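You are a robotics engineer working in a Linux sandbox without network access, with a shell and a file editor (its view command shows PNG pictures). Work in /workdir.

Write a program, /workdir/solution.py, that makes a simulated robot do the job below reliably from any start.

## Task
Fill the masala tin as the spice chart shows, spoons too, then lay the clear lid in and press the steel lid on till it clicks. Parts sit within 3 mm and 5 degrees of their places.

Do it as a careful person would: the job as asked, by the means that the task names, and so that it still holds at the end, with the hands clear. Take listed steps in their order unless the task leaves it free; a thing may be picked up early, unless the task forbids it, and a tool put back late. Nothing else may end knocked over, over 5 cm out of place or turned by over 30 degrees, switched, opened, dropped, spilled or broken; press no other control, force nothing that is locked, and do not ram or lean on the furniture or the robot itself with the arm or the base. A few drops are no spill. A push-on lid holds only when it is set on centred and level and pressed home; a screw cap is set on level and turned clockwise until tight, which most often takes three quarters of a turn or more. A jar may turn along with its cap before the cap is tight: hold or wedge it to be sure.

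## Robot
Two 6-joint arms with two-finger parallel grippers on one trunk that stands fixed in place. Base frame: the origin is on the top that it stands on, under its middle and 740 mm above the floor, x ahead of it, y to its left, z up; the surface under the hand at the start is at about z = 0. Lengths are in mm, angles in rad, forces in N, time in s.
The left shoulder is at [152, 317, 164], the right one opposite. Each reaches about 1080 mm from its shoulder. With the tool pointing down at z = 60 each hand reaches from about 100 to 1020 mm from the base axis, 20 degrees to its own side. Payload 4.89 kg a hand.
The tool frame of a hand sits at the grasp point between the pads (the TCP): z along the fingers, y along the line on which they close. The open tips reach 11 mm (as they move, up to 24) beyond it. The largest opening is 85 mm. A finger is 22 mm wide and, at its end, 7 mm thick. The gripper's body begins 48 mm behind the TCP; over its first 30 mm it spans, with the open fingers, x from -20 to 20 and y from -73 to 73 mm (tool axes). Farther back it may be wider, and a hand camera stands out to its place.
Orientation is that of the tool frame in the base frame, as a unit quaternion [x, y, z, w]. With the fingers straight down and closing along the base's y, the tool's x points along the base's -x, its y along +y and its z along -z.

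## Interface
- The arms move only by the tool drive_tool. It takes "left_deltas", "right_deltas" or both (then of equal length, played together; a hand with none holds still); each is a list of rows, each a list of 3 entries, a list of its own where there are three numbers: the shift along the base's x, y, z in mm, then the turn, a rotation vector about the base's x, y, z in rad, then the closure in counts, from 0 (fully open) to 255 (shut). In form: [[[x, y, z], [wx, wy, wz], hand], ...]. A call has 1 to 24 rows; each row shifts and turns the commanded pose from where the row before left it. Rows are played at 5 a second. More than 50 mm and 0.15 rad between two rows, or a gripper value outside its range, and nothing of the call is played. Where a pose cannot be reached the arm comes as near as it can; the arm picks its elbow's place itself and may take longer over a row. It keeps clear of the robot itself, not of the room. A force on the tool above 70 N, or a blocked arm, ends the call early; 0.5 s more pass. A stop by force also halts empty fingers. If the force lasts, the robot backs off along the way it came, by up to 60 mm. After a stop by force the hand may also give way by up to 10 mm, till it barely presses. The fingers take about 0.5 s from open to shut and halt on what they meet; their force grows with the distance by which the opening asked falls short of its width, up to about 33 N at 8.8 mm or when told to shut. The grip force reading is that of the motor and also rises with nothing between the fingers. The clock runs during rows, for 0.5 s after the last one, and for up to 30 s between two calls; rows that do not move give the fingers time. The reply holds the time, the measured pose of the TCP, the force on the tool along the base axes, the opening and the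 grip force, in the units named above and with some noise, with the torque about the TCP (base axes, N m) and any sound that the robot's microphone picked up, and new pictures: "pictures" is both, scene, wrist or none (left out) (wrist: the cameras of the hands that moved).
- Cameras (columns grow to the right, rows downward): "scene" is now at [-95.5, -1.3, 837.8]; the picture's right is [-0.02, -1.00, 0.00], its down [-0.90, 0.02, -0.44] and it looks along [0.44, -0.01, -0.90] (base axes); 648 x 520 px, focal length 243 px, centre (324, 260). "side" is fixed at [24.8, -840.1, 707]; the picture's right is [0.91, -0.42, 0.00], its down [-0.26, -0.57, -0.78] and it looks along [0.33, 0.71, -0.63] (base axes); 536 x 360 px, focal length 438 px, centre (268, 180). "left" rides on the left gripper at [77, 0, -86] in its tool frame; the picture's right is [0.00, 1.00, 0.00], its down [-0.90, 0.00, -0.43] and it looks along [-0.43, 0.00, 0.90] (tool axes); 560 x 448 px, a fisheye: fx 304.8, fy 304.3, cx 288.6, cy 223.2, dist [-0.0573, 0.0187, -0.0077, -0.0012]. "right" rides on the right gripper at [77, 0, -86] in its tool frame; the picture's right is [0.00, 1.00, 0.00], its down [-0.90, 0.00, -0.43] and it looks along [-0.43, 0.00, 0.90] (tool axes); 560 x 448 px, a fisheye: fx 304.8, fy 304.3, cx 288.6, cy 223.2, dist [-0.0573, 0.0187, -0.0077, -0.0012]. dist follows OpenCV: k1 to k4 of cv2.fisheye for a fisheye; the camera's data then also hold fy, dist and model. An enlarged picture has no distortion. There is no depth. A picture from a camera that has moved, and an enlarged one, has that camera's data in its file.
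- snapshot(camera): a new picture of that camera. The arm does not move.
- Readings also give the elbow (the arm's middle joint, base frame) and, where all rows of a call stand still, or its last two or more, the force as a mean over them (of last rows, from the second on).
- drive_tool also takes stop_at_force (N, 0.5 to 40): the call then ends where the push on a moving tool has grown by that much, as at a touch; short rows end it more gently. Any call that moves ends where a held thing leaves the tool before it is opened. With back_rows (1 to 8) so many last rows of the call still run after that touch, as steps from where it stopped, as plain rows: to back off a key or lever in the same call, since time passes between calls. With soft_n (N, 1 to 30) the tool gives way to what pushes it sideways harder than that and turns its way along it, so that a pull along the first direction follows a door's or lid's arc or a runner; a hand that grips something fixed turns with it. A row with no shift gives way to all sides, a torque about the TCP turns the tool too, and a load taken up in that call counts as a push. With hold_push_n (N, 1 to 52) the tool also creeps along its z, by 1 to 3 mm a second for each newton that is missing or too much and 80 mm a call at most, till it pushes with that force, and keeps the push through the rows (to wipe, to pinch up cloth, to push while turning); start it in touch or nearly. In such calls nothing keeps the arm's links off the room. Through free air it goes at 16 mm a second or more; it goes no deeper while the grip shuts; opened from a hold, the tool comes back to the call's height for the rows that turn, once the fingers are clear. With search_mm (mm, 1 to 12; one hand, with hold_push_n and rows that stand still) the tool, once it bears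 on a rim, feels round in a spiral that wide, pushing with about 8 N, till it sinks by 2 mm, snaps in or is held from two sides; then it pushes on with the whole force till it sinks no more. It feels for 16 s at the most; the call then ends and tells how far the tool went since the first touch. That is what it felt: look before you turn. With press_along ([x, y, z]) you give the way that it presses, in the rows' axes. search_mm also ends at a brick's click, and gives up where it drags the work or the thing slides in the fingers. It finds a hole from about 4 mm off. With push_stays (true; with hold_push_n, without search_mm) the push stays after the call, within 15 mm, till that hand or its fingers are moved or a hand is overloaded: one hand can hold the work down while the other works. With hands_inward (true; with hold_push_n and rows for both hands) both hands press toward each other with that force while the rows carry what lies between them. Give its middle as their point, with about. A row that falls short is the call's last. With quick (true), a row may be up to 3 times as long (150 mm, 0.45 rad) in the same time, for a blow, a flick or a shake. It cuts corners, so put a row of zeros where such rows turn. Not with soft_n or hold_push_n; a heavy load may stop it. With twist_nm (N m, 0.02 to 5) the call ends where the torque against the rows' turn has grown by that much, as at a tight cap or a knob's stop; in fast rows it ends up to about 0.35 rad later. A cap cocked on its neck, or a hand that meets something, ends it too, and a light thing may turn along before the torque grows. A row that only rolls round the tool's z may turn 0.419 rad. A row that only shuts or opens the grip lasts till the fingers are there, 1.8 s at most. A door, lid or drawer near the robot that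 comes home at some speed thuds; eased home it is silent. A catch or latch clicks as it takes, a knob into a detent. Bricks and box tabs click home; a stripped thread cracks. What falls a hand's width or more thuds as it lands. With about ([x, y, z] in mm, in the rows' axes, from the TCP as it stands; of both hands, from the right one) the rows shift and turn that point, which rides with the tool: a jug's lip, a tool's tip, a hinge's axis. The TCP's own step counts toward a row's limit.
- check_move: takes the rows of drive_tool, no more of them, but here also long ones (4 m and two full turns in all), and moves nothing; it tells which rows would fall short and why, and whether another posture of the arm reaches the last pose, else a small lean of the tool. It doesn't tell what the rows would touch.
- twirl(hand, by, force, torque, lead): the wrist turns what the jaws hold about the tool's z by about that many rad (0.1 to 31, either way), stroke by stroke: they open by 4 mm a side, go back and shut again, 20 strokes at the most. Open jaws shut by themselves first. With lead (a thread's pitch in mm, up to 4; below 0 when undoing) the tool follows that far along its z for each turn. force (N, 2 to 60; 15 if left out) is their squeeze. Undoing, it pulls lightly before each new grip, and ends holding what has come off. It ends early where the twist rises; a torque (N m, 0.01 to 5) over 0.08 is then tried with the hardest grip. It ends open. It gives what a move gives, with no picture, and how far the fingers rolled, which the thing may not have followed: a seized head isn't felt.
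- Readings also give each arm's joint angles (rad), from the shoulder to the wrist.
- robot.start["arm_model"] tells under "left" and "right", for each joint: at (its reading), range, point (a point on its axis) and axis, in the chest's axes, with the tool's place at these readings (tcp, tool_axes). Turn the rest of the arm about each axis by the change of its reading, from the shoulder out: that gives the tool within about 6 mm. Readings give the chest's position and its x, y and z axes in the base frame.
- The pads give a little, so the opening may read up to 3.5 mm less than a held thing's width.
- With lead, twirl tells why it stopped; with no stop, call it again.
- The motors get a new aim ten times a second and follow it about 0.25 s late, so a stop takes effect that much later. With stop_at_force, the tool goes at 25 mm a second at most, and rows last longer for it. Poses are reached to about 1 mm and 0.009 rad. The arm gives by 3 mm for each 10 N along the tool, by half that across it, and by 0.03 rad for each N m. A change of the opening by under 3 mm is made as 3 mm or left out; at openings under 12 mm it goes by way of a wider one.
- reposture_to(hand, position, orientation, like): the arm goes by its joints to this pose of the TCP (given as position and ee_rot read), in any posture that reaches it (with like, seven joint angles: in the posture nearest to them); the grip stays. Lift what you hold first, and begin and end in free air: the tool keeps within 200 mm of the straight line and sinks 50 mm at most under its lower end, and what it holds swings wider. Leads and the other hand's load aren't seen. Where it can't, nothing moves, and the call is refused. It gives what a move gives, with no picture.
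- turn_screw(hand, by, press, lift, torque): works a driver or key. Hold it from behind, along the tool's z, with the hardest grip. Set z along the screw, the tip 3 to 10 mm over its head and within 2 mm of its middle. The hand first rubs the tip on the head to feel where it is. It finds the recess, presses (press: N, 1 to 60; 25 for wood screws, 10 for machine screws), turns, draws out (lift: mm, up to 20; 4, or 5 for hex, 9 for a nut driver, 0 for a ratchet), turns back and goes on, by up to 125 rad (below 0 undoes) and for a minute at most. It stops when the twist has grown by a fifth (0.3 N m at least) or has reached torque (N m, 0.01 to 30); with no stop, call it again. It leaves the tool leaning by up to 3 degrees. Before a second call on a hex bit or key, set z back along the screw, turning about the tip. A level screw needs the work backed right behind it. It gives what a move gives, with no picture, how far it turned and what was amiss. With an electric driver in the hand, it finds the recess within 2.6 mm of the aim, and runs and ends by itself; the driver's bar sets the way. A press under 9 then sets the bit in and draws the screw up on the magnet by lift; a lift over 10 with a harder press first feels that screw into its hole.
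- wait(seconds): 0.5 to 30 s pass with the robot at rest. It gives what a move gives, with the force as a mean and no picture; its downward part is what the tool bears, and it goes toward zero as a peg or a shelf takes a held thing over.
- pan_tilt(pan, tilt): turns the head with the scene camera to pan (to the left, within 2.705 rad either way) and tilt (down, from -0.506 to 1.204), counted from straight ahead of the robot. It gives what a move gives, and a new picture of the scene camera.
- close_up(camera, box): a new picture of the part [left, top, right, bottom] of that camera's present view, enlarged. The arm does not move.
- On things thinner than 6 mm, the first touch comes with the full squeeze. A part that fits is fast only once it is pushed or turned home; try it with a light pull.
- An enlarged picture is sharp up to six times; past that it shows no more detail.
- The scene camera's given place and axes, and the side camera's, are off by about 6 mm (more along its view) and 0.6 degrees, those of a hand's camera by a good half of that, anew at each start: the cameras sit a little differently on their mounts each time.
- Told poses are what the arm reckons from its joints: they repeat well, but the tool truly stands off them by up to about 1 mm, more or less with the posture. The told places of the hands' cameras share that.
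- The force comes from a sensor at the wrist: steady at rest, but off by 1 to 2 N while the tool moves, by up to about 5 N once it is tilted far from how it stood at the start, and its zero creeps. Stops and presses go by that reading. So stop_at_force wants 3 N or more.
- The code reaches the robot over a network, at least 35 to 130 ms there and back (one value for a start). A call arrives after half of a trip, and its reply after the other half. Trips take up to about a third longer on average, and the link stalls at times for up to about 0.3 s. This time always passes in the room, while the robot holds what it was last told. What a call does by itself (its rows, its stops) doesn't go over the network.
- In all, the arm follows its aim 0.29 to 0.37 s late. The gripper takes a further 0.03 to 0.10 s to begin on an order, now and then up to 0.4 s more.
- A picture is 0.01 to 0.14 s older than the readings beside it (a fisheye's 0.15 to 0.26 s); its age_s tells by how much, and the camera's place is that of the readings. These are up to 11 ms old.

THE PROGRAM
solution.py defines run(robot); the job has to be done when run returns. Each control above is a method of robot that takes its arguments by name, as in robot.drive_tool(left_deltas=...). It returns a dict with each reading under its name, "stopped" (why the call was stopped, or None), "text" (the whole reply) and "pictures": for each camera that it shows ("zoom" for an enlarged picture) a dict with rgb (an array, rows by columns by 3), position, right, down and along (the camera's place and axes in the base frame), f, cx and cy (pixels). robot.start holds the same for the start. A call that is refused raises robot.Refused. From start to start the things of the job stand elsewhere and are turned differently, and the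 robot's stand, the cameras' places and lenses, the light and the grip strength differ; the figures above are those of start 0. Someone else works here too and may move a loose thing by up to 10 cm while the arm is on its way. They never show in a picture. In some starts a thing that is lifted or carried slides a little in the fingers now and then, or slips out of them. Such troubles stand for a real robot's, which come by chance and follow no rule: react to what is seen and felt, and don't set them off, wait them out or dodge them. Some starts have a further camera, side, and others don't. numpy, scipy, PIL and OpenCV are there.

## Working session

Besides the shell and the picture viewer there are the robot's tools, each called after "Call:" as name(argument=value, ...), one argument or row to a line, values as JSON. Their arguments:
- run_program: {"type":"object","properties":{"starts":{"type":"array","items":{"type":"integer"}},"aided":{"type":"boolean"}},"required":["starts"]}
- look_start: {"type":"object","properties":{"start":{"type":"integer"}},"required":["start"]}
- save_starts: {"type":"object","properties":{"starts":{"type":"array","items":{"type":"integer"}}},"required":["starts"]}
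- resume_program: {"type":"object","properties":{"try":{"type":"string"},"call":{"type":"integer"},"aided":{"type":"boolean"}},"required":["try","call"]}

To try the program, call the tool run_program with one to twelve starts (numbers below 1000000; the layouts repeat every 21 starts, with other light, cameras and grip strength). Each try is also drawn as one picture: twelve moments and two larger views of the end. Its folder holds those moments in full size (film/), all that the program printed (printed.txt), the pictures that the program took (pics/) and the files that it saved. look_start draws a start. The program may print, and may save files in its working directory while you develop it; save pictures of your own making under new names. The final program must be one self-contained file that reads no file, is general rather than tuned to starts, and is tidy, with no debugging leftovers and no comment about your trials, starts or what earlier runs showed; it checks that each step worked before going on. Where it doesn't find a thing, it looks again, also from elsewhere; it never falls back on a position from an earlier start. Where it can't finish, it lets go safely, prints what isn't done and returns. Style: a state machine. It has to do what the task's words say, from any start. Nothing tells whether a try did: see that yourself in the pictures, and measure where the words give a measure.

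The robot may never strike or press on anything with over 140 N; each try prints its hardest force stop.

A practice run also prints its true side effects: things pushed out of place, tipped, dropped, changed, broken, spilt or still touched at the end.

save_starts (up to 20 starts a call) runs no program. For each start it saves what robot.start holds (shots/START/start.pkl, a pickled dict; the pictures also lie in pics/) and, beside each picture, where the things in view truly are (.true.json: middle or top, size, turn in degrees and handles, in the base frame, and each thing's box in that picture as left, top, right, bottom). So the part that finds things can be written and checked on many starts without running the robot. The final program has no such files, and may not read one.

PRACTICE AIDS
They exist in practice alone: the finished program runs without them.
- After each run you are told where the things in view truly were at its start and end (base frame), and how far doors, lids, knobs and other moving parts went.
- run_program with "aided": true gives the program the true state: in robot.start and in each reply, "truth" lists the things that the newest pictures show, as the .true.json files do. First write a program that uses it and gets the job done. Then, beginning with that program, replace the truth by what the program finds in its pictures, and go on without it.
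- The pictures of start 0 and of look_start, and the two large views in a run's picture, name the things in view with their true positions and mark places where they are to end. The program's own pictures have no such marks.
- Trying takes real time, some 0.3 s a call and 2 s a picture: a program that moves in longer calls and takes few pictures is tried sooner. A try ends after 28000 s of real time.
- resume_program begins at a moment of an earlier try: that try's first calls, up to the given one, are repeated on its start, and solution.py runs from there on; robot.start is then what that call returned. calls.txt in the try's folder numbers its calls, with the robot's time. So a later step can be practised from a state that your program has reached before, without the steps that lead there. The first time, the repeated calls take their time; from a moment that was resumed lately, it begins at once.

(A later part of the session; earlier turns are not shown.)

```bash
cd /workdir && cat src/4a_vision.py src/4c_tipped.py
```

```text
# ---------------------------------------------------------------------------------- finding and measuring parts

EDGE_STEP = 0.05  # the change of log colour over a pixel that makes half an edge
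CUP_INNER_EDGE = (1.6, 1.5)  # how far inside and under the outer one it runs
SEARCH_GRAIN = 1.3  # the largest size of a pixel at which small parts are looked for


def edge_field(view, points):
    """Over a grid: how clear an edge there is, with twice the angle of its normal as a phase; and what is seen."""
    colours, seen = view.sample(points)
    colours = cv2.GaussianBlur(colours, None, 0.6)
    slopes = sum(unit * np.gradient(colours, axis=axis) for axis, unit in enumerate((1, 1j)))
    slopes *= np.clip(view.grain(points) / length(points[1, 0] - points[0, 0]), 1, 2.5)[..., None]
    edges = (slopes ** 2).mean(-1) / ((np.abs(slopes) ** 2).mean(-1) + EDGE_STEP ** 2)
    return ndimage.gaussian_filter((edges * seen).astype(np.complex64), 0.8), seen


def match(view, thing, reach, pitch):
    """Slides a part's contour about its place; returns the places, how well it fits at each, and at which yaw."""
    half, span = int(thing.kind.radius / pitch) + 2, int(reach / pitch)
    points = thing.place + pitch * grid([-half - span] * 2, [half + span + 1] * 2, 1) + thing.rim_height * UP
    edges, seen = edge_field(view, points)
    scores, yaws = [], thing.yaw + around(36 if thing.kind is SPOON else 1)
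    for yaw in yaws:
        contour, normals = replace(thing, place=np.zeros(3), yaw=yaw).contour()
        cells = tuple(np.round(half - contour[:, :2] / pitch).astype(int).T)
        kernel = np.zeros((2 * half + 1,) * 2, np.complex64)
        np.add.at(kernel, cells, np.exp(-2j * bearing(normals)) / len(contour))
        visible = fftconvolve(seen.astype(np.float32), np.abs(kernel), "valid")
        scores.append(fftconvolve(edges, kernel, "valid").real / np.maximum(visible, 0.4))
    places = points[half:-half, half:-half] - thing.rim_height * UP
    return places, np.max(scores, 0), yaws[np.argmax(scores, 0)]


def edge_clearness(colours, spacing):
    """From 0 to 1, how clear an edge there is along rows of colours that have so many samples to a pixel."""
    slopes = length(ndimage.gaussian_filter1d(colours, spacing / 2, axis=1, order=1)) * spacing / np.sqrt(3)
    return ndimage.gaussian_filter1d(slopes / (slopes + EDGE_STEP), spacing / 3, axis=1)


def trace(view, thing):
    """Where the edge lies along each normal of a part's contour: points, normals, offsets, and clearness.

    Both edges of a cup's thin rim count together; of the edges of other rims, the outer one is taken.
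    """
    points, normals = thing.contour()
    edges, outward = (((0, 0), CUP_INNER_EDGE), 0) if thing.kind is CUP else (((0, 0),), 0.35)
    grain = float(np.median(view.grain(points)))
    reach, step = max(2.0, 2.5 * grain), grain / 3
    offsets = np.arange(-reach - 3 * grain, reach + 3 * grain, step)
    along, clearness = np.cross(UP, normals)[:, None] * max(grain, 0.6), 0
    for inward, lower in edges:
        rays = points[:, None] + normals[:, None] * (offsets[:, None] - inward) - lower * UP
        colours = np.mean([view.sample(rays + side * along)[0] for side in (-1, 0, 1)], 0)
        clearness += edge_clearness(colours, grain / step) / len(edges)
    crests = (clearness == ndimage.maximum_filter1d(clearness, 3, axis=1)) & (np.abs(offsets) < reach)
    peaks = np.argmax((crests * clearness * (1 + outward * offsets / reach))[:, 1:-1], 1) + 1
    rows, seen = np.arange(len(peaks)), view.sample(rays)[1].all(1)
    before, at, after = (clearness[rows, peaks + shift] for shift in (-1, 0, 1))
    found = offsets[peaks] + step * np.clip((after - before) / (4 * at - 2 * before - 2 * after + 1e-9), -0.5, 0.5)
    weights = np.clip(4 * at - 1.2, 0, 1) * crests[rows, peaks]
    return points[seen], normals[seen], found[seen], weights[seen]


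def refine(view, thing):
    """Fits a part to the edges near its contour; returns it and the share of its contour that they bear out."""
    thing, share, loose = replace(thing), 0.0, view.slack > 0
    for _ in range(3):
        points, normals, offsets, weights = trace(view, thing)
        seen = len(points) / len(thing.contour()[0])
        if seen < 0.1:
            return thing, 0.0
        sight = points - view.position
        rise, turn = -(normals * sight).sum(1) / sight[:, 2], np.cross(points - thing.place, normals)[:, 2] / 20
        effects = np.column_stack([normals[:, :2], rise * loose, turn, np.full(len(points), not loose)])
        stiffness = np.diag([0.05, 0.05, 0.05, 0.05, 0.04 * len(points) / seen])
        tolerance, change = max(0.6, 0.9 * float(np.median(view.grain(points)))), np.zeros(5)
        for widen in (3, 2, 1.5, 1.5):
            trust = weights / (1 + ((offsets - effects @ change) / (widen * tolerance)) ** 2) ** 2
            change = np.linalg.solve(effects.T * trust @ effects + stiffness, effects.T * trust @ offsets)
        thing.place, thing.yaw = thing.place + change[:3], thing.yaw + change[3] / 20
        share = (weights * (np.abs(offsets - effects @ change) < 1.5 * tolerance)).mean() * min(1, seen / 0.25)
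    return thing, share


def measure(view, thing, reach=7, least_score=0.3, least_share=0.45):
    """The part as this view shows it, if it is within reach of where it should be."""
    fits = []
    for height in np.linspace(-view.slack, view.slack, 2 * int(view.slack / 2) + 1):
        raised = replace(thing, place=thing.place + height * UP)
        places, scores, yaws = match(view, raised, reach, 1.0)
        best = np.unravel_index(np.argmax(scores - 0.03 * length(places - thing.place) / reach), scores.shape)
        fits.append((scores[best], replace(thing, place=places[best], yaw=yaws[best])))
    score, found = max(fits, key=lambda fit: fit[0])
    found, share = refine(view, found)
    found.share, found.score = share, score
    return found if score > least_score and share > least_share else None


def measure_held(view, thing):
    """The same for a part in the fingers; of a spoon, only the two ends show between the pads."""
    if thing.kind is not SPOON:
        return measure(view, thing, 13)
    step, ahead = 0.2, heading(thing.yaw)
    along, slides = np.arange(-36, 36, step), np.arange(-12, 12, step)
    line = thing.place + SPOON.height * UP + along[:, None] * ahead
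    colours = view.sample(line + np.linspace(-2, 2, 7)[:, None, None] * np.cross(UP, ahead))[0].mean(0)
    clearness = edge_clearness(colours[None], view.grain(thing.place) / step)[0]
    scores = sum(np.interp(slides + end, along, clearness) for end in (-SPOON.radius, SPOON.radius)) / 2
    best = np.argmax(scores - 0.015 * np.abs(slides))
    DBG.append((slides[best], scores[best]))
    return replace(thing, place=thing.place + slides[best] * ahead) if scores[best] > 0.35 else None


def is_bare(colour):
    """Whether a colour, taken against the table's, is that of the table in light or shade."""
    return (length(tint(colour)) < 0.06) & (colour.mean(-1) < 0.3)


def spice_colour(view, cup):
    return view.colour(cup.circle(11, (SPICE_TOP + CUP.height) / 2))


def looks_right(view, thing):
    """Whether the colours within a part's contour are those of its kind."""
    kind, loose = thing.kind, thing.place[2] == 0
    if kind is CUP:
        return not is_bare(spice_colour(view, thing))
    if kind is SPOON:
        ahead = heading(thing.yaw)
        body = [view.colour(thing.circle(5, 8) - BOWL_OFFSET * ahead), view.colour(thing.circle(2, 10) + 11 * ahead)]
        steel = all(length(tint(colour)) < 0.35 and not is_bare(colour) for colour in body)
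        return steel and (is_bare(view.colour(thing.circle(25, 0))) or not loose)
    disc = view.colour(thing.circle(55, kind.rim[1]))
    if kind is CLEAR_LID:
        return not loose or length(tint(disc)) < 0.1 and not is_bare(view.colour(thing.circle(6, kind.height)))
    knob = view.colour(thing.circle(6, kind.rim[1] + STEEL_LID.height - STEEL_LID.rim[1]))
    darker = (disc - knob).mean()
    return not is_bare(disc) and (darker > 0.5 if kind is STEEL_LID else darker < 0.5)


def well_seen(view, thing):
    near = view.grain(thing.place) < (SEARCH_GRAIN if thing.kind is not TIN else 5)
    return near and view.sees(thing.contour()[0]).mean() > (0.85 if thing.kind is SPOON and not thing.fallen else 0.55)


def unblocked(view, world, thing):
    """A view less the tin, where that stands before a part on the table."""
    return view.without(tin for tin in world.all(TIN) if thing.place[2] == 0
                        and apart(tin.place, view.position) < apart(thing.place, view.position) + 25
                        and apart(tin.place, thing.place) > TIN.radius)


def measurable(view, thing):
    grazing = thing.flipped and view.position[2] < apart(view.position, thing.place)
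    return not thing.tilt and not grazing and view.sees(thing.contour()[0]).mean() > 0.3


def spot(view, world, kind, centre, reach, fallen=False):
    """Yields parts of a kind near a centre that the world does not hold yet.

    A fallen part is also looked for inside others, and a fallen spoon on less evidence, as it gets examined.
    """
    score, share = {CUP: (0.52, 0.45), SPOON: (0.45, 0.6) if fallen else (0.5, 0.8)}.get(kind, (0.42, 0.45))
    areas = [(view.without(world.loose() + world.boards), centre, reach, score)]
    areas += [(view, host.place + SEATS[host.kind, kind] * UP, play(host.kind, kind), score if kind is CUP else 0.62)
              for host in world.things
              if fallen and (host.kind, kind) in SEATS and apart(host.place, centre) < reach + host.kind.radius]
    for shown, middle, reach, score in areas:
        places, scores, yaws = match(shown, Thing(kind, middle), reach, np.clip(kind.radius / 15, 1.4, 3))
        peaks = (scores == ndimage.maximum_filter(scores, 9)) & (scores > 0.35) & (world.table.inset(places) > -20)
        for index in np.argsort(-scores[peaks])[:20]:
            thing = Thing(kind, places[peaks][index], yaws[peaks][index], fallen=fallen)
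            known = any(apart(other.place, thing.place) < 1.8 * kind.rim[0] for other in world.all(kind))
            if known or world.support(kind, thing.place) != middle[2] or not well_seen(shown, thing):
                continue
            found = measure(shown, thing, 4, score, share)
            if found and world.could_hold(found):
                found.place[2] = middle[2]
                DBG.append((found, scores[peaks][index], looks_right(shown, found)))
                if looks_right(shown, found):
                    yield found


def locate(view, world, thing, carried=()):
    """The part where it should be, or else nearby, where it may have been moved with what it carries."""
    with world.changed([thing, *carried]):
        nearby = spot(view, world, thing.kind, thing.place, 140) if carried or thing.place[2] == 0 else iter(())
        return measure(view, thing) or next(nearby, None)


def side_up(views, spoon):
    """The spoon, lying that way up for which views from different sides agree on its place."""
    fits = [(1.8, None)]
    for flipped in (False, True):
        found = [fit for fit in (measure(view, replace(spoon, flipped=flipped), 12) for view in views) if fit]
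        if len(found) > 1:
            places = np.array([fit.place for fit in found])
            middle = np.median(places, 0)
            fits.append((np.median(apart(places, middle)), replace(found[0], place=middle, fallen=False, tilt=0.0)))
    DBG.append(fits)
    return min(fits, key=lambda fit: fit[0])[1]


def take_stock(view, world, kinds, strayed=()):
    """Measures the loose parts of these kinds again and adds missing ones; returns those gone from their place.

    The strayed kinds are also looked for inside other parts.
    """
    gone = []
    for kind in kinds:
        count = COUNTS[kind]
        for thing in world.all(kind):
            shown = view.without([other for other in world.loose() + world.boards if other is not thing])
            if thing.place[2] == 0 and kind is not TIN and well_seen(shown, thing):
                found = measure(shown, thing)
                thing.misses = 0 if found else thing.misses + 1
                if found:
                    thing.place, thing.yaw = found.place, found.yaw
                    thing.colours += [spice_colour(shown, thing)] if kind is CUP else []
                elif thing.misses > 1 or not looks_right(shown, thing):
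                    gone.append(thing)
        if len(world.all(kind)) < count:
            reach = 420 if kind is not TIN else 700
            for found in spot(view, world, kind, view.position * [1, 1, 0], reach, kind in strayed):
                found.colours = [spice_colour(view, found)] if kind is CUP else []
                world.things.append(found)
                if len(world.all(kind)) == count:
                    break
    return gone


def name_cups(world):
    cups = world.all(CUP)
    colours = np.nan_to_num([np.nanmedian(cup.colours, 0) for cup in cups])
    weights = [min(len(cup.colours), 4) for cup in cups]
    for cup, spice in zip(cups, name_spices(colours, weights)):
        cup.spice = spice


def fit_camera(sightings):
    """How a hand's camera is shifted and turned on its mount, and how far the views then still disagree.

    A sighting is a view, the tool's axes at the time, and the tin as that view shows it.
    """
    rays = []
    for view, axes, tin in sightings:
        points, normals, offsets, weights = trace(view, tin)
        rays.append((view.position, axes, (points + normals * offsets[:, None] - view.position) @ axes, weights))

    def misfits(unknowns):
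        shift, turn, middle = np.split(unknowns, [3, 6])
        rows = []
        for position, axes, sight, weights in rays:
            camera, sight = position + axes @ shift, Rotation.from_rotvec(turn).apply(sight) @ axes.T
            points = camera + sight * (TIN.rim[1] - camera[2]) / sight[:, 2:]
            rows.append((apart(points, middle) - TIN.rim[0]) * weights)
        return rows

    spreads = np.array([4, 4, 4, 0.005, 0.005, 0.0005])  # a round rim tells nothing of a roll about the tool's z
    fit = least_squares(lambda unknowns: np.concatenate([*misfits(unknowns), unknowns[:6] / spreads]),
                        np.r_[np.zeros(6), sightings[0][2].place[:2]], loss="soft_l1", f_scale=0.5, x_scale="jac")
    return fit.x[:6], max(np.median(np.abs(row)) for row in misfits(fit.x))


# ---------------------------------------------------------------------------------- parts that have landed askew

SPOKES = heading(around(24))
FLAT_HANDLE = np.clip(SPOKES * [1.03, 4, 0], -1, 1) * [16, HANDLE_HALF_WIDTH, 0] + [15, 0, SPOON.height]
HANDLE_LOOP = FLAT_HANDLE - (FLAT_HANDLE[:, :1] - SPOON.radius).clip(0) * [1, 0, 1]  # its end is bent down to a foot
LOOPS = {  # the edges of each kind
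    CUP: [28.6 * SPOKES + 40 * UP, 27 * SPOKES, 26.3 * SPOKES + SPICE_TOP * UP],
    SPOON: [10 * SPOKES + [-BOWL_OFFSET, 0, 10], 6.5 * SPOKES + [-BOWL_OFFSET, 0, 0], HANDLE_LOOP],
    CLEAR_LID: [91 * SPOKES + 3 * UP, 9 * SPOKES + 18 * UP],
    STEEL_LID: [94.7 * SPOKES + 14.8 * UP, 99 * SPOKES, 15 * SPOKES + 36 * UP]}
STEEPEST = {CUP: 1.53, SPOON: np.pi, CLEAR_LID: 0.45, STEEL_LID: 0.45}
DECOYS = {SPOON: CUP, CLEAR_LID: TIN, STEEL_LID: TIN}
FIT_ROUNDS = (  # the blur of the edges in pixels, how many lies are kept, and how often each is varied
    (3.5, 2000, 20), (2.5, 500, 30), (1.8, 120, 60), (1.2, 30, 100), (0.8, 10, 200), (0.5, 1, 1))


@dataclass
class Lies:
    """A batch of ways in which a part might lie: where its middle is, and its own axes."""
    kind: Kind
    middles: np.ndarray
    axes: np.ndarray

    @classmethod
    def scattered(cls, world, kind, centre, random, count=200_000):
        """Lies on the table or on the tin's floor, or perched in the tin or on its rim."""
        least, reach = np.cos(STEEPEST[kind]), 55 if kind is SPOON else 95
        tilts = np.arccos(least + (1 - least) * random.uniform(-0.3, 1.1, count).clip(0, 1))
        ways, spins, sides = random.uniform(-np.pi, np.pi, (3, count))
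        lies = cls(kind, centre * [1, 1, 0] + reach * np.sqrt(random.random((count, 1))) * heading(sides),
                   Rotation.from_euler("ZYZ", np.column_stack([ways, tilts, spins])).as_matrix())
        lies.middles[:, 2] = -lies.heights().min(1)
        for tin in world.all(TIN):
            perches = TIN_FLOOR + random.uniform(-60 if kind is CUP else 10, 66, count).clip(0, 62)
            lies.middles[:, 2] += perches * (apart(lies.middles, tin.place) < TIN.radius + 5)
        return lies

    def __getitem__(self, index):
        return Lies(self.kind, self.middles[index], self.axes[index])

    @property
    def tilts(self):
        return np.arccos(self.axes[..., 2, 2].clip(-1, 1))

    def heights(self):
        """How high the points of its edges are over its middle."""
        return self.axes[..., 2, :] @ (np.concatenate(LOOPS[self.kind]) - self.kind.middle).T

    def varied(self, spread, random):
        """The lies, each moved by about so many mm; some are also turned over or spun, a spoon about its bowl."""
        turns = random.normal(0, spread / self.kind.radius, self.middles.shape)
        turns[::3, 0] += np.pi * (self.kind not in LIDS)
        turns[::2, 2] += random.uniform(-np.pi, np.pi, len(turns[::2]))
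        axes = self.axes @ Rotation.from_euler("XYZ", turns).as_matrix()
        pivot = (LOOPS[SPOON][0].mean(0) - SPOON.middle) * (self.kind is SPOON)
        return Lies(self.kind, random.normal(self.middles + (self.axes - axes) @ pivot, spread), axes)

    def rate(self, view, picture):
        """How well the edges of a picture bear out each lie."""
        loops = np.array(LOOPS[self.kind])
        points = loops - self.kind.middle
        rays = np.einsum("ni,nij->nj", view.position - self.middles, self.axes)[:, None, None] - points
        shown = ((rays * SPOKES).sum(-1) > 0) | ((rays[..., 2] > 0) == (loops[..., 2] > 0))
        shown[:, 2] |= self.kind is SPOON
        if self.kind is CUP:
            to_mouth = (CUP.height - SPICE_TOP) / np.maximum(rays[:, 2, :, 2:], 1)
            shown[:, 2] = apart(loops[2] + to_mouth * rays[:, 2], UP) < 25
        pixels = view.project(self.middles[:, None] + points.reshape(-1, 3) @ self.axes.transpose(0, 2, 1))
        edges = cv2.remap(picture, pixels.astype(np.float32), None, cv2.INTER_LINEAR).reshape(rays.shape)
        spots = (pixels @ [1, 1j]).reshape(shown.shape)
        along = np.roll(spots, 1, -1) - np.roll(spots, -1, -1) + 1e-6
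        fits = -((edges @ [1, 1j, 0]) * along.conj() / along).real - 0.2 * edges[..., 2]
        girths = length(np.diff(loops, axis=1)).mean(1) * len(SPOKES)
        return ((shown * fits * np.abs(along)).sum(2) / (2 * girths)).sum(1) * view.grain(self.middles)


def edge_picture(view, decoys, blur):
    """The edges of a whole picture, as edge_field gives them, in two channels; and what is seen in a third.

    The rims of the decoys, which would pass for the part that is sought, count as not seen.
    """
    colours, seen = cv2.GaussianBlur(view.log, None, 0.8), (view.sight > 1000).astype(np.uint8)
    for decoy in decoys:
        for pixel in view.project(decoy.contour()[0]).astype(int):
            cv2.circle(seen, pixel, 7 if decoy.kind is TIN else 4, 0, cv2.FILLED)
    slopes = np.gradient(colours, axis=1) + 1j * np.gradient(colours, axis=0)
    edges = (slopes ** 2).mean(-1) / ((np.abs(slopes) ** 2).mean(-1) + EDGE_STEP ** 2) * seen
    return cv2.GaussianBlur(np.dstack([edges.real, edges.imag, seen]).astype(np.float32), None, blur)


def best_lie(views, world, kind, centre, random):
    """The lie near a centre that fits the views best, and its score."""
    lies = Lies.scattered(world, kind, centre, random)
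    for blur, kept, copies in FIT_ROUNDS:
        steady = (lies.tilts < STEEPEST[kind] + 0.04 + 0.02 * blur) | (lies.tilts > np.pi - 0.1 - 0.05 * blur)
        room = np.min([world.room(lies.middles), from_feet(lies.middles), lies.middles[:, 2]], 0)
        lies = lies[steady & (room > kind.waist - 6)]
        if not len(lies.middles):
            return None, 0.0
        batches = [lies[first:first + 2000] for first in range(0, len(lies.middles), 2000)]
        pictures = [edge_picture(view, world.all(DECOYS.get(kind)), blur) for view in views]
        scores = np.mean([np.concatenate([batch.rate(view, picture) for batch in batches])
                          for view, picture in zip(views, pictures)], 0)
        scores[lies.tilts > STEEPEST[kind] + 1] *= 0.68  # an upright cup has all the edges of one that is upside down
        best = np.argsort(-scores)[:kept]
        lie, lies = lies[best[0]], lies[np.repeat(best, copies)].varied(0.9 * blur, random)
    return lie, scores.max()


def find_askew(views, world, kind, centre, random):
    """A part near a centre that these views show and the world does not hold, however it lies."""
    others = [thing for thing in world.things
              if thing.kind is not TIN and (kind in (CUP, thing.kind) or thing.place[2] == 0)]
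    views = [view.without(world.boards, rims=others) for view in views]
    lie, score = best_lie(views, world, kind, centre, random) if len(views) > 1 else (None, 0.0)
    DBG.append((score, lie and lie.middles.copy(), lie and lie.tilts))
    if score < (0.42 if kind is SPOON else 0.22):
        return None
    thing = Thing(kind, lie.middles - kind.middle, bearing(lie.axes[:, 2]), tilt=lie.tilts)
    support = world.support(kind, thing.place)
    if kind is SPOON:
        level = lie.middles[2] + lie.heights().max() < support + SPOON.height + 5.5
    else:
        level = thing.tilt * kind.radius < 8 and thing.place[2] < support + 3.5
    if level:
        thing.place[2], thing.tilt = support, 0.0
    elif kind is SPOON and thing.place[2] > 10:
        downhill = -np.sign(lie.axes[2, 0]) * lie.axes[:, 0]
        thing.yaw, thing.tilt = bearing(downhill), np.arcsin(-downhill[2])
    if kind is CUP:
        thing.colours = [np.zeros(3)] if thing.tilt else [spice_colour(view, thing) for view in views]
    return thing


def odd_spots(view, world):
    """Places on the table where something at least as large as a cup shows that the world does not hold."""
    points = grid(view.position - 300, view.position + 300, 4)
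    colours, seen = view.without(world.things + world.boards).sample(points)
    seen &= (view.grain(points) < SEARCH_GRAIN) & (world.table.inset(points) > 30) & (from_feet(points) > 20)
    odd = seen & ~is_bare(0.8 * (cv2.GaussianBlur(colours, None, 1) - view.table_colour))
    hidden = points[ndimage.uniform_filter(odd.astype(float), 8) > 0.8]
    return (hidden + (view.position - hidden) * CUP.radius / view.position[2]) * [1, 1, 0]
```

```bash
cd /workdir && cat src/5_arm.py src/6_grasp.py
```

```text
# ---------------------------------------------------------------------------------- moving

POSE_WEIGHTS = np.array([1, 1, 1, 90, 200])  # mm that a rad of yaw or of pitch counts for


def effort(a, b):
    return length((a - b) * POSE_WEIGHTS)


def plan_path(free, start, goal, low, high, random):
    """A chain of poses from start to goal that passes free(): straight, over the top, or by two growing trees."""

    def clear_part(*path):
        poses = steps_along(path, 10, 0.07)
        blocked = np.flatnonzero(~free(poses))
        return poses[:blocked[0]] if len(blocked) else poses, not len(blocked)

    def shortened(path):
        path = [path[0], *steps_along(path, 60, 0.5)]
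        kept = [0]
        while kept[-1] < len(path) - 1:
            ahead = range(len(path) - 1, kept[-1] + 1, -1)
            kept.append(next((i for i in ahead if clear_part(path[kept[-1]], path[i])[1]), kept[-1] + 1))
        return [path[i] for i in kept]

    if clear_part(start, goal)[1]:
        return [start, goal]
    for height in np.linspace(min(start[2], goal[2]), high[2], 6)[1:]:
        path = [start, *(shifted(end, max(0, height - end[2]) * UP) for end in (start, goal)), goal]
        if clear_part(*path)[1]:
            return shortened(path)
    trees = [[[start]], [[goal]]]
    for attempt in range(500):
        aim, branches = random.uniform(low, high), {}
        aim[2] = random.choice([aim[2], high[2]])
        for side in (attempt % 2, 1 - attempt % 2):
            branch = min(trees[side], key=lambda branch: effort(branch[-1], aim))
            poses, arrived = clear_part(branch[-1], aim)
            if not arrived and len(poses) < 4:
                break
            aim = aim if arrived else poses[len(poses) * 2 // 3]
            branches[side] = branch + [aim]
            trees[side].append(branches[side])
            if arrived and len(branches) == 2:
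                return shortened(branches[0] + branches[1][-2::-1])
    return None


class Rig:
    """The link to the robot, with its latest readings."""

    def __init__(self, robot):
        self.robot, self.readings = robot, dict(robot.start)
        self.world = World()
        self.world.arms = [Arm(self, hand) for hand in SIDES]
        self.random = np.random.default_rng(0)
        self.heard_click = False

    def call(self, control, **arguments):
        try:
            reply = getattr(self.robot, control)(**arguments)
        except self.robot.Refused as refusal:
            raise Trouble(f"{control} was refused: {refusal}") from refusal
        if isinstance(reply, dict):
            self.readings.update(reply)
            self.heard_click |= bool(re.search(r"heard:.*(click|snap)", reply["text"]))
        return reply

    def view(self, picture, arm=None):
        """A View of a picture taken just now; arm is the one that the camera rides on."""
        capsules = MAST + [capsule for each in self.world.arms for capsule in each.capsules()]
        view = View(picture, capsules, slack=12 if arm else 0)
        return view if arm is None or arm.camera_error is None else view.corrected(arm.axes, arm.camera_error)


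class Arm:
    """One arm with its gripper and camera."""

    def __init__(self, rig, hand):
        self.rig, self.hand = rig, hand
        self.closure = 0
        self.camera_error = None
        self.rest, self.at_rest = self.pose, self.capsules()
        self.take_aim(self.pose)

    def reading(self, name):
        return np.array(self.rig.readings[f"{self.hand}_{name}"], float)

    @property
    def position(self):
        return self.reading("position")

    @property
    def axes(self):
        return Rotation.from_quat(self.reading("ee_rot")).as_matrix()

    @property
    def opening(self):
        return float(self.reading("grip_width"))

    @property
    def pose(self):
        axes = self.axes
        angles = np.arctan2(-axes[0, 1], axes[1, 1]), np.arctan2(axes[2, 0], -axes[2, 2])
        return self.unwound(np.r_[self.position, angles][None])[0]

    def unwound(self, poses):
        """The same poses with their yaw on the turn that the wrist has to take."""
        poses, pan = poses.copy(), Skeleton(self.hand, poses).pan
        poses[:, 3] = pan + wrap(poses[:, 3] - pan)
        return poses

    def capsules(self):
        return Skeleton(self.hand, self.pose).capsules(self.opening)

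    def look(self):
        return self.rig.view(self.rig.call("snapshot", camera=self.hand)["pictures"][self.hand], self)

    def rows(self, poses):
        shifts = np.diff(np.vstack([self.aim, poses[:, :3]]), axis=0)
        turns = Rotation.from_matrix(np.concatenate([self.aim_axes[None], tool_axes(poses)]))
        turns = (turns[1:] * turns[:-1].inv()).as_rotvec()
        return [[shift.tolist(), turn.tolist(), self.closure] for shift, turn in zip(shifts, turns)]

    def still(self, count):
        return [[[0, 0, 0], [0, 0, 0], self.closure]] * count

    def drive(self, rows, **options):
        return self.rig.call("drive_tool", **{f"{self.hand}_deltas": rows}, **options)

    def take_aim(self, pose):
        """Notes the pose that the arm is told to hold, which the next rows start from.

        The arm stands up to half of its finest step off that pose; what is beyond that is drift.
        """
        miss, slip = self.position - pose[:3], Rotation.from_matrix(self.axes @ tool_axes(pose).T).as_rotvec()
        self.aim = self.position - 0.75 * np.clip(miss, -0.55, 0.55)
        self.aim_axes = Rotation.from_rotvec(-0.75 * np.clip(slip, -0.005, 0.005)).as_matrix() @ self.axes

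    def play(self, rows, **options):
        """Plays rows and comes to rest; tells whether a touch ended them."""
        rows = rows + self.still(1)
        for first in range(0, len(rows), 24):
            stop = self.drive(rows[first:first + 24], **options)["stopped"]
            if stop:
                self.take_aim(self.pose)
                if "as much as was asked" in stop:
                    return True
                raise Trouble(stop)
        return False

    def move(self, *poses, step=40, **options):
        """Goes straight from pose to pose; tells whether a touch ended the move."""
        touched = self.play(self.rows(steps_along([self.pose, *poses], step, 0.125)), **options)
        self.take_aim(self.pose if touched else poses[-1])
        return touched

    def trim(self, pose):
        """Comes as near to a pose, on the level, as the arm's finest step allows."""
        for _ in range(2):
            miss = pose[:2] - self.position[:2]
            if np.abs(miss).max() > 0.65:
                self.play([[[*miss, 0], [0, 0, 0], self.closure]])
                self.take_aim(self.pose)

    def lift(self, height, step, **options):
        """Goes straight up, or down, and leaves the rest of the pose just as it is; tells of a touch."""
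        count = int(abs(height) / step) + 1
        touched = self.play([[[0, 0, height / count], [0, 0, 0], self.closure]] * count, **options)
        self.take_aim(self.pose)
        return touched

    def glide(self, stroke):
        """Shifts and turns slowly on the level, and keeps whatever pressure it has."""
        count = int(effort(stroke, 0) / 4) + 1
        self.play([[[*stroke[:2] / count, 0], [0, 0, stroke[3] / count], self.closure]] * count)
        self.take_aim(self.pose)

    def set_opening(self, opening):
        self.closure = int(np.clip(round(255 * (1 - opening / WIDE_OPEN)), 0, 255))
        self.drive(self.still(1))

    def allows(self, path):
        """Whether the robot itself finds a chain of poses in reach."""
        step = max(25, sum(effort(a, b) for a, b in zip(path, path[1:])) / max(1, 23 - len(path)))
        rows = self.rows(steps_along(path, step, step / POSE_WEIGHTS[3]))
        return "every row is in reach" in self.rig.call("check_move", **{f"{self.hand}_deltas": rows[:24]})["text"]

    def route(self, goal, load=None, skip=(), then=(), also=None, opening=None):
        """A path to the goal that keeps clear of everything, from whose end the poses in then can be reached.

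        also may give a further margin that the poses have to keep.
        """
        ends, carrying = np.array([self.pose, goal]), load is not None

        def margins(poses):
            room, own = self.rig.world.margins(self, poses, opening or self.opening, load, skip)
            return np.column_stack([room, own, also(poses) if also else np.zeros(len(poses))])

        at_ends = margins(ends) - 1.5
        low = np.r_[ends[:, :2].min(0) - 220, ends[:, 2].min(), ends[:, 3].min() - 1, ends[:, 4].min()]
        ceiling = max(*ends[:, 2], TIN.height + 20 + load[:, 2].max()) if carrying else ends[:, 2].max() + 220
        high = np.r_[ends[:, :2].max(0) + 220, ceiling, ends[:, 3].max() + 1, ends[:, 4].max()]
        for wanted_own in (0, 12, 25):
            def free(poses):
                """The margins may start out as small as they are at the ends, but have to grow."""
                away = effort(poses[:, None], ends)[..., None]
                least = np.minimum((at_ends + away * [0.15, 0.05, 0.5]).min(1), [14 if carrying else 25, wanted_own, 0])
                return (margins(poses) >= least).all(1)

            path = plan_path(free, *ends, low, high, self.rig.random)
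            if path is None:
                break
            if self.allows([*path, *then]):
                return path
        return None

    def follow(self, path, step=40):
        """Goes along a path; slowly if that ends in a tight spot, as the arm cuts corners at speed."""
        room, _ = self.rig.world.margins(self, path[-1], self.opening)
        self.move(*path[1:], step=step if room.min() > 9 else 10)
        if effort(self.pose, path[-1]) > 12:
            raise Trouble(f"the {self.hand} arm fell short of its aim")

    def travel(self, goal, **options):
        path = self.route(goal, **options)
        if path is None:
            raise Trouble(f"the {self.hand} arm has no clear way")
        self.follow(path)

    def choose_rest(self):
        """Moves high up and off to its own side, where it waits while the other arm works."""
        angles = SIDES[self.hand] * np.arange(-0.5, 1.0, 0.1)
        places = SHOULDERS[self.hand] + 320 * heading(angles) + 240 * UP
        poses = np.column_stack([places, angles, np.zeros_like(angles)])
        room, own = self.rig.world.margins(self, poses, WIDE_OPEN)
        self.rest = poses[np.argmax(np.minimum(room, 50) + np.minimum(own, 10) - 40 * np.abs(angles - angles[6]))]
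        self.move(shifted(self.pose, (self.rest[2] - self.pose[2]) * UP))
        self.park()
        self.at_rest = self.capsules()

    def park(self):
        if effort(self.pose, self.rest) > 15:
            self.travel(self.rest)


# ---------------------------------------------------------------------------------- choosing grips

RELEASE = 4.0  # how much wider than a part the fingers open to leave it in the tin
SOMERSAULT = np.radians(114)
LEANS = np.radians([0, 15, -15, 27, -27, 38, -38, 48, 57])


@dataclass(frozen=True)
class Grip:
    """A way to take a part.

    The pads close from opening to width, reaching depth under the height top but staying over floor. Their
    middle is off the part's by aside (along the tool's y) and by along (toward the part's yaw). turn is the
    hand's yaw against the part's, where that matters. They are told to close to shut; from a light grip they
    open without springing wide. leeway bounds how far from width they may come to rest.
    """
    width: float
    opening: float
    top: float
    depth: float
    floor: float = 0.0
    aside: float = 0.0
    along: float = 0.0
    turn: float = None
    shut: float = 0.0
    leeway: tuple = (-3.5, 2.5)

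    def poses(self, arm, thing, pitch=0.0, yaws=None):
        if yaws is None:
            yaws = around(120) if self.turn is None else thing.yaw + self.turn + around(2)
        lean, reach = abs(np.sin(pitch)), tip_reach(self.width)
        corner = max(self.floor + 2, self.top - self.depth - 14 * lean)
        offset = [(reach - FINGER_HALF_WIDTH) * np.sin(pitch), self.aside,
                  corner + FINGER_HALF_WIDTH * lean + reach * np.cos(pitch)]
        places = thing.place + self.along * heading(thing.yaw) + turned(offset, yaws)
        return arm.unwound(np.column_stack([places, yaws, np.full_like(yaws, pitch)]))

    def hover(self, poses, gap=12):
        """Back along the tool from these poses, to where the fingertips are over the part."""
        pitch = poses[..., 4]
        return backed_off(poses, (self.depth + 14 * np.abs(np.sin(pitch)) + gap) / np.cos(pitch))

    def holds(self, arm):
        return self.leeway[0] < arm.opening - self.width < self.leeway[1] and arm.reading("gripper_force") > 2.5


BY_SIDES = Grip(58, WIDE_OPEN, 40, 15)
BY_WALL = Grip(5.5, 26, 40, 13, floor=SPICE_TOP, aside=27)
BY_HANDLE = Grip(8, 30, 10, 5.5, along=9.5, turn=0, shut=5.5)
BY_FOOT = Grip(8, 30, 10, 8, along=16, turn=0)
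BY_BOWL = Grip(20, 66, 10, 8, along=-BOWL_OFFSET, leeway=(-5, 25))
BY_TIPS = Grip(42, 58, 10, 8, turn=np.pi / 2)
BY_ENDS = Grip(40, 66, 49, 18, turn=np.pi / 2)
GRIPS_TO_PLACE = {
    CUP: (BY_SIDES, BY_WALL),
    SPOON: (BY_HANDLE,),
    CLEAR_LID: (Grip(19, 54, 18, 12, floor=3),),
    STEEL_LID: (Grip(29, 64, 36, 17, floor=16),)}


def grips_to_shift(thing):
    """The grips that do to move a part as it lies."""
    kind, cosine, sine = thing.kind, np.cos(thing.tilt), np.sin(thing.tilt)
    if kind in LIDS:
        return [replace(grip, turn=0 if thing.tilt > 0.1 else None) for grip in GRIPS_TO_PLACE[kind]]
    if kind is CUP and thing.tilt > 0.1:
        return [BY_ENDS] + [Grip(56, WIDE_OPEN, 55, 43 - shift * cosine, along=shift * sine, turn=0)
                            for shift in (0, 7, -7, 14)]
    if kind is SPOON and thing.tilt and thing.place[2] > 10:  # by its upper end, over the rims of the cups
        return [Grip(20, 32, 30, 27 - 14 * sine, floor=TIN_FLOOR + CUP.height - 1.7 - thing.place[2],
                     along=-14 * cosine, turn=0, leeway=(-21, 4))]
    if kind is SPOON and thing.tilt:  # it lies on its side on the table
        return [replace(BY_TIPS, top=17, depth=18, floor=-thing.place[2], turn=0)]
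    if kind is SPOON and thing.place[2] > 0:
        return [replace(BY_FOOT, along=12.5) if thing.flipped else BY_HANDLE]
    return GRIPS_TO_PLACE[CUP] if kind is CUP else [BY_FOOT if thing.flipped else BY_HANDLE, BY_TIPS, BY_BOWL]


def righting_swing(poses, thing):
    """The change of pitch that brings a tilted part, taken with such a pose, as near level as the hand can lean."""
    swing = -thing.tilt * np.cos(poses[..., 3] - thing.yaw)
    return np.clip(swing, np.minimum(-0.66 - poses[..., 4], 0), np.maximum(0.84 - poses[..., 4], 0))


class Hold:
    """A part in a hand: where it is from the TCP, and how it is turned, both with the tool's yaw taken out."""

    def __init__(self, arm, thing, grip):
        self.arm, self.thing, self.grip = arm, thing, grip
        pose = arm.pose
        self.offset, self.turn, self.pitch = turned(thing.place - pose[:3], -pose[3]), thing.yaw - pose[3], pose[4]
        if thing.kind in LIDS:  # the pads centre the knob
            self.offset[1] = 0.0
        if grip.turn == 0:  # they centre and straighten the handle
            self.offset[1], self.turn = 0.0, np.pi * round(self.turn / np.pi)
        if thing.tilt:  # it is set down with the hand swung over
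            swing = righting_swing(pose, thing)
            middle = Rotation.from_rotvec([0, swing, 0]).apply(self.offset + thing.kind.middle)
            self.offset = middle - thing.kind.middle_height(thing.tilt - abs(swing)) * UP
            self.pitch += swing
        if grip is BY_WALL:  # the cup sags, and its foot swings toward the pads
            self.offset[1:] = 2.3 - grip.aside, self.offset[2] - 2
        self.first_offset = self.offset

    def note(self, found):
        """Takes over where a picture shows the part; returns how far it has slid since it was taken."""
        pose = self.arm.pose
        slide = turned(found.place - self.carried(pose).place, -pose[3])
        if self.thing.kind not in LIDS or length(slide) > 1.5:
            self.offset = self.offset + slide * [1, self.grip is not BY_WALL, 0]
        return length(self.offset - self.first_offset)

    def carried(self, pose):
        """The part as it is when the hand has this pose."""
        return replace(self.thing, place=pose[:3] + turned(self.offset, pose[3]), yaw=pose[3] + self.turn)

    def poses(self, place, yaws):
        """The hand's poses that bring the part to a place."""
        places = place - turned(self.offset, yaws)
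        return self.arm.unwound(np.column_stack([places, yaws, np.full_like(yaws, self.pitch)]))

    def load(self):
        pose = np.array([0, 0, 0, 0, self.pitch])
        return self.carried(pose).outline() @ tool_axes(pose)


@dataclass(eq=False)
class Pick:
    """How to take a part up; direct if it can go to its place from there."""
    arm: Arm
    thing: Thing
    grip: Grip
    pose: np.ndarray
    opening: float
    score: float
    direct: bool = False

    @property
    def roomy(self):
        return self.opening >= self.grip.width + 12

    def count_like(self, others):
        return sum(other.arm is self.arm and effort(other.pose, self.pose) < 35 for other in others)


def rate(world, arm, stations, opening, thing, least_room, enough_room, load=None):
    """Scores for pose candidates that each pass through several stations; -inf for those that do not fit."""
    room, own = world.margins(arm, np.concatenate(stations), opening, load, skip=[thing])
    room, own = (margin.reshape(len(stations), -1).min(0) for margin in (room, own))
    wrist_turn = np.abs(twist(arm.hand, stations[0]))
    score = 20 * np.minimum(room / enough_room, 1) + 0.25 * np.minimum(own, 30) - 0.6 * wrist_turn
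    return np.where((room >= least_room) & (own >= 0), score, -np.inf)


def rate_picks(world, arm, thing, grip, pitch):
    """Poses to take a part, their scores, and the widest opening with which any of them fits."""
    poses = grip.poses(arm, thing, pitch)
    hover = grip.hover(poses)
    stations = [poses, (poses + hover) / 2, hover, shifted(poses, 14 * UP)]
    for opening, least_room in ((grip.opening, 5), (grip.width + 12, 2), (grip.width + 6, 0), (grip.width + RELEASE, -1)):
        scores = rate(world, arm, stations, opening, thing, least_room, 20)
        if np.isfinite(scores).any():
            break
    blind = np.minimum(*world.margins(arm, hover, opening, sight_line(35), skip=[thing])) < 0
    scores -= 0.4 * (grip.opening - opening) + 12 * abs(pitch) + 15 * blind
    if grip is BY_BOWL:
        askew = poses[:, 3] - thing.yaw
        scores -= 8 + 10 * np.abs(np.sin(2 * askew)) + 10 * np.abs(np.sin(askew))
    return poses, scores, opening


def over_tin(poses, target):
    """The poses raised so that a part bound for the target is clear above the tin."""
    return shifted(poses, (TIN.height + 12 - target.place[2]) * UP)


def rate_puts(world, arm, poses, thing, grip, target, least_room):
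    stations = [poses, shifted(poses, 8 * UP), over_tin(poses, target)]
    return rate(world, arm, stations, grip.width + RELEASE, thing, least_room, 4)


class Placing:
    """The ways in which the arms could put a part in its place."""

    def __init__(self, world, thing, target):
        self.world, self.thing = world, thing
        grips = GRIPS_TO_PLACE[thing.kind]
        for least_room, self.grip in product((1.2, 0.0, -2.0), grips):
            self.scores = {arm: rate_puts(world, arm, self.grip.poses(arm, target), thing, self.grip, target, least_room)
                           for arm in world.arms}
            if any(np.isfinite(scores).any() for scores in self.scores.values()):
                return
        raise Trouble(f"there is no room for the fingers at the place of the {thing}")

    def picks(self, thing):
        """Picks that lead straight to the place, with the part where thing says."""
        for arm, puts in self.scores.items():
            if np.isfinite(puts).any():
                poses, scores, opening = rate_picks(self.world, arm, thing, self.grip, 0.0)
                scores = scores + (puts if self.grip is BY_HANDLE else puts.max())
                scores -= 0.02 * apart(poses, SHOULDERS[arm.hand])
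                yield from (Pick(arm, thing, self.grip, pose, opening, score, True)
                            for pose, score in zip(poses, scores) if np.isfinite(score))


def somersault(pose, spoon):
    """The poses that stand a spoon, taken by its foot with this pose, up on its bowl's edge and tip it past that."""
    way = -np.sign(pose[4])
    angles, pivot = np.linspace(0, SOMERSAULT, 8), spoon.place - SPOON.radius * heading(spoon.yaw)
    turns = Rotation.from_rotvec(np.outer(way * angles, heading(pose[3] + np.pi / 2)))
    places = pivot + 3 * UP + turns.apply(pose[:3] - pivot)
    return np.column_stack([places, np.full(8, pose[3]), pose[4] + way * angles])


class Righting:
    """The ways in which the arms could turn over a spoon that lies upside down."""

    def __init__(self, world):
        self.world = world

    def picks(self, spoon):
        """Picks that lean over the handle's end and leave room to swing the hand to the other side."""
        for arm, pitch in product(self.world.arms, np.radians([-38, -48, 48, 57])):
            poses, scores, opening = rate_picks(self.world, arm, spoon, BY_FOOT, pitch)
            index = int(pitch < 0)
            swing = somersault(poses[index], spoon)
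            score = scores[index] + rate(self.world, arm, swing[:, None], BY_FOOT.opening, spoon, 3, 20)[0]
            if np.isfinite(score):
                yield Pick(arm, spoon, BY_FOOT, poses[index], opening, score, True)


def shifting_picks(world, thing):
    """Picks, leaning if need be, that do to move a part somewhere handier."""
    for arm, grip, pitch in product(world.arms, grips_to_shift(thing), LEANS):
        if grip is not BY_WALL or pitch == 0:
            poses, scores, opening = rate_picks(world, arm, thing, grip, pitch)
            swing = righting_swing(poses, thing)
            scores -= 25 * np.maximum(thing.tilt - np.abs(swing) - 0.2, 0)
            scores -= 150 * (thing.kind in LIDS) * thing.tilt * np.abs(pitch + swing)  # a knob is best taken along its axis
            yield from (Pick(arm, thing, grip, pose, opening, score)
                        for pose, score in zip(poses, scores) if np.isfinite(score))


def varied(picks, count):
    """The best picks that differ clearly from each other."""
    chosen = []
    for pick in sorted(picks, key=lambda pick: -pick.score):
        if len(chosen) < count and not pick.count_like(chosen):
            chosen.append(pick)
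    return chosen


def spots_aside(world, hold, placing):
    """Poses that set a held part down on a free spot from which it can go straight to its place, best first."""
    thing, arm = hold.thing, hold.arm
    spots = grid([60, -650], [620, 650], 20).reshape(-1, 3)
    gaps = np.min([world.room(spots + 2 * UP, [thing]), world.table.inset(spots), from_feet(spots) - 42], 0)
    gaps -= thing.kind.radius
    costs = apart(spots, thing.place) + 0.5 * apart(spots, world.all(TIN)[0].place) - 6 * np.minimum(gaps, 55)
    tried = []
    for index in np.argsort(costs):
        spot = spots[index]
        if gaps[index] < 14 or any(apart(spot, other) < 35 for other in tried):
            continue
        tried.append(spot)
        poses = hold.poses(spot, around(36))
        scores = rate(world, arm, [poses, hold.grip.hover(poses), shifted(poses, 20 * UP)],
                      hold.grip.opening, thing, 8, 20) - 2 * np.abs(poses[:, 3] - arm.pose[3])
        if np.isfinite(scores).any():
            pose = poses[np.argmax(scores)]
            moved = hold.carried(pose)
            with world.changed([thing], [moved]):
                handy = any(pick.opening == pick.grip.opening for pick in placing.picks(moved))
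            if handy:
                yield pose
```

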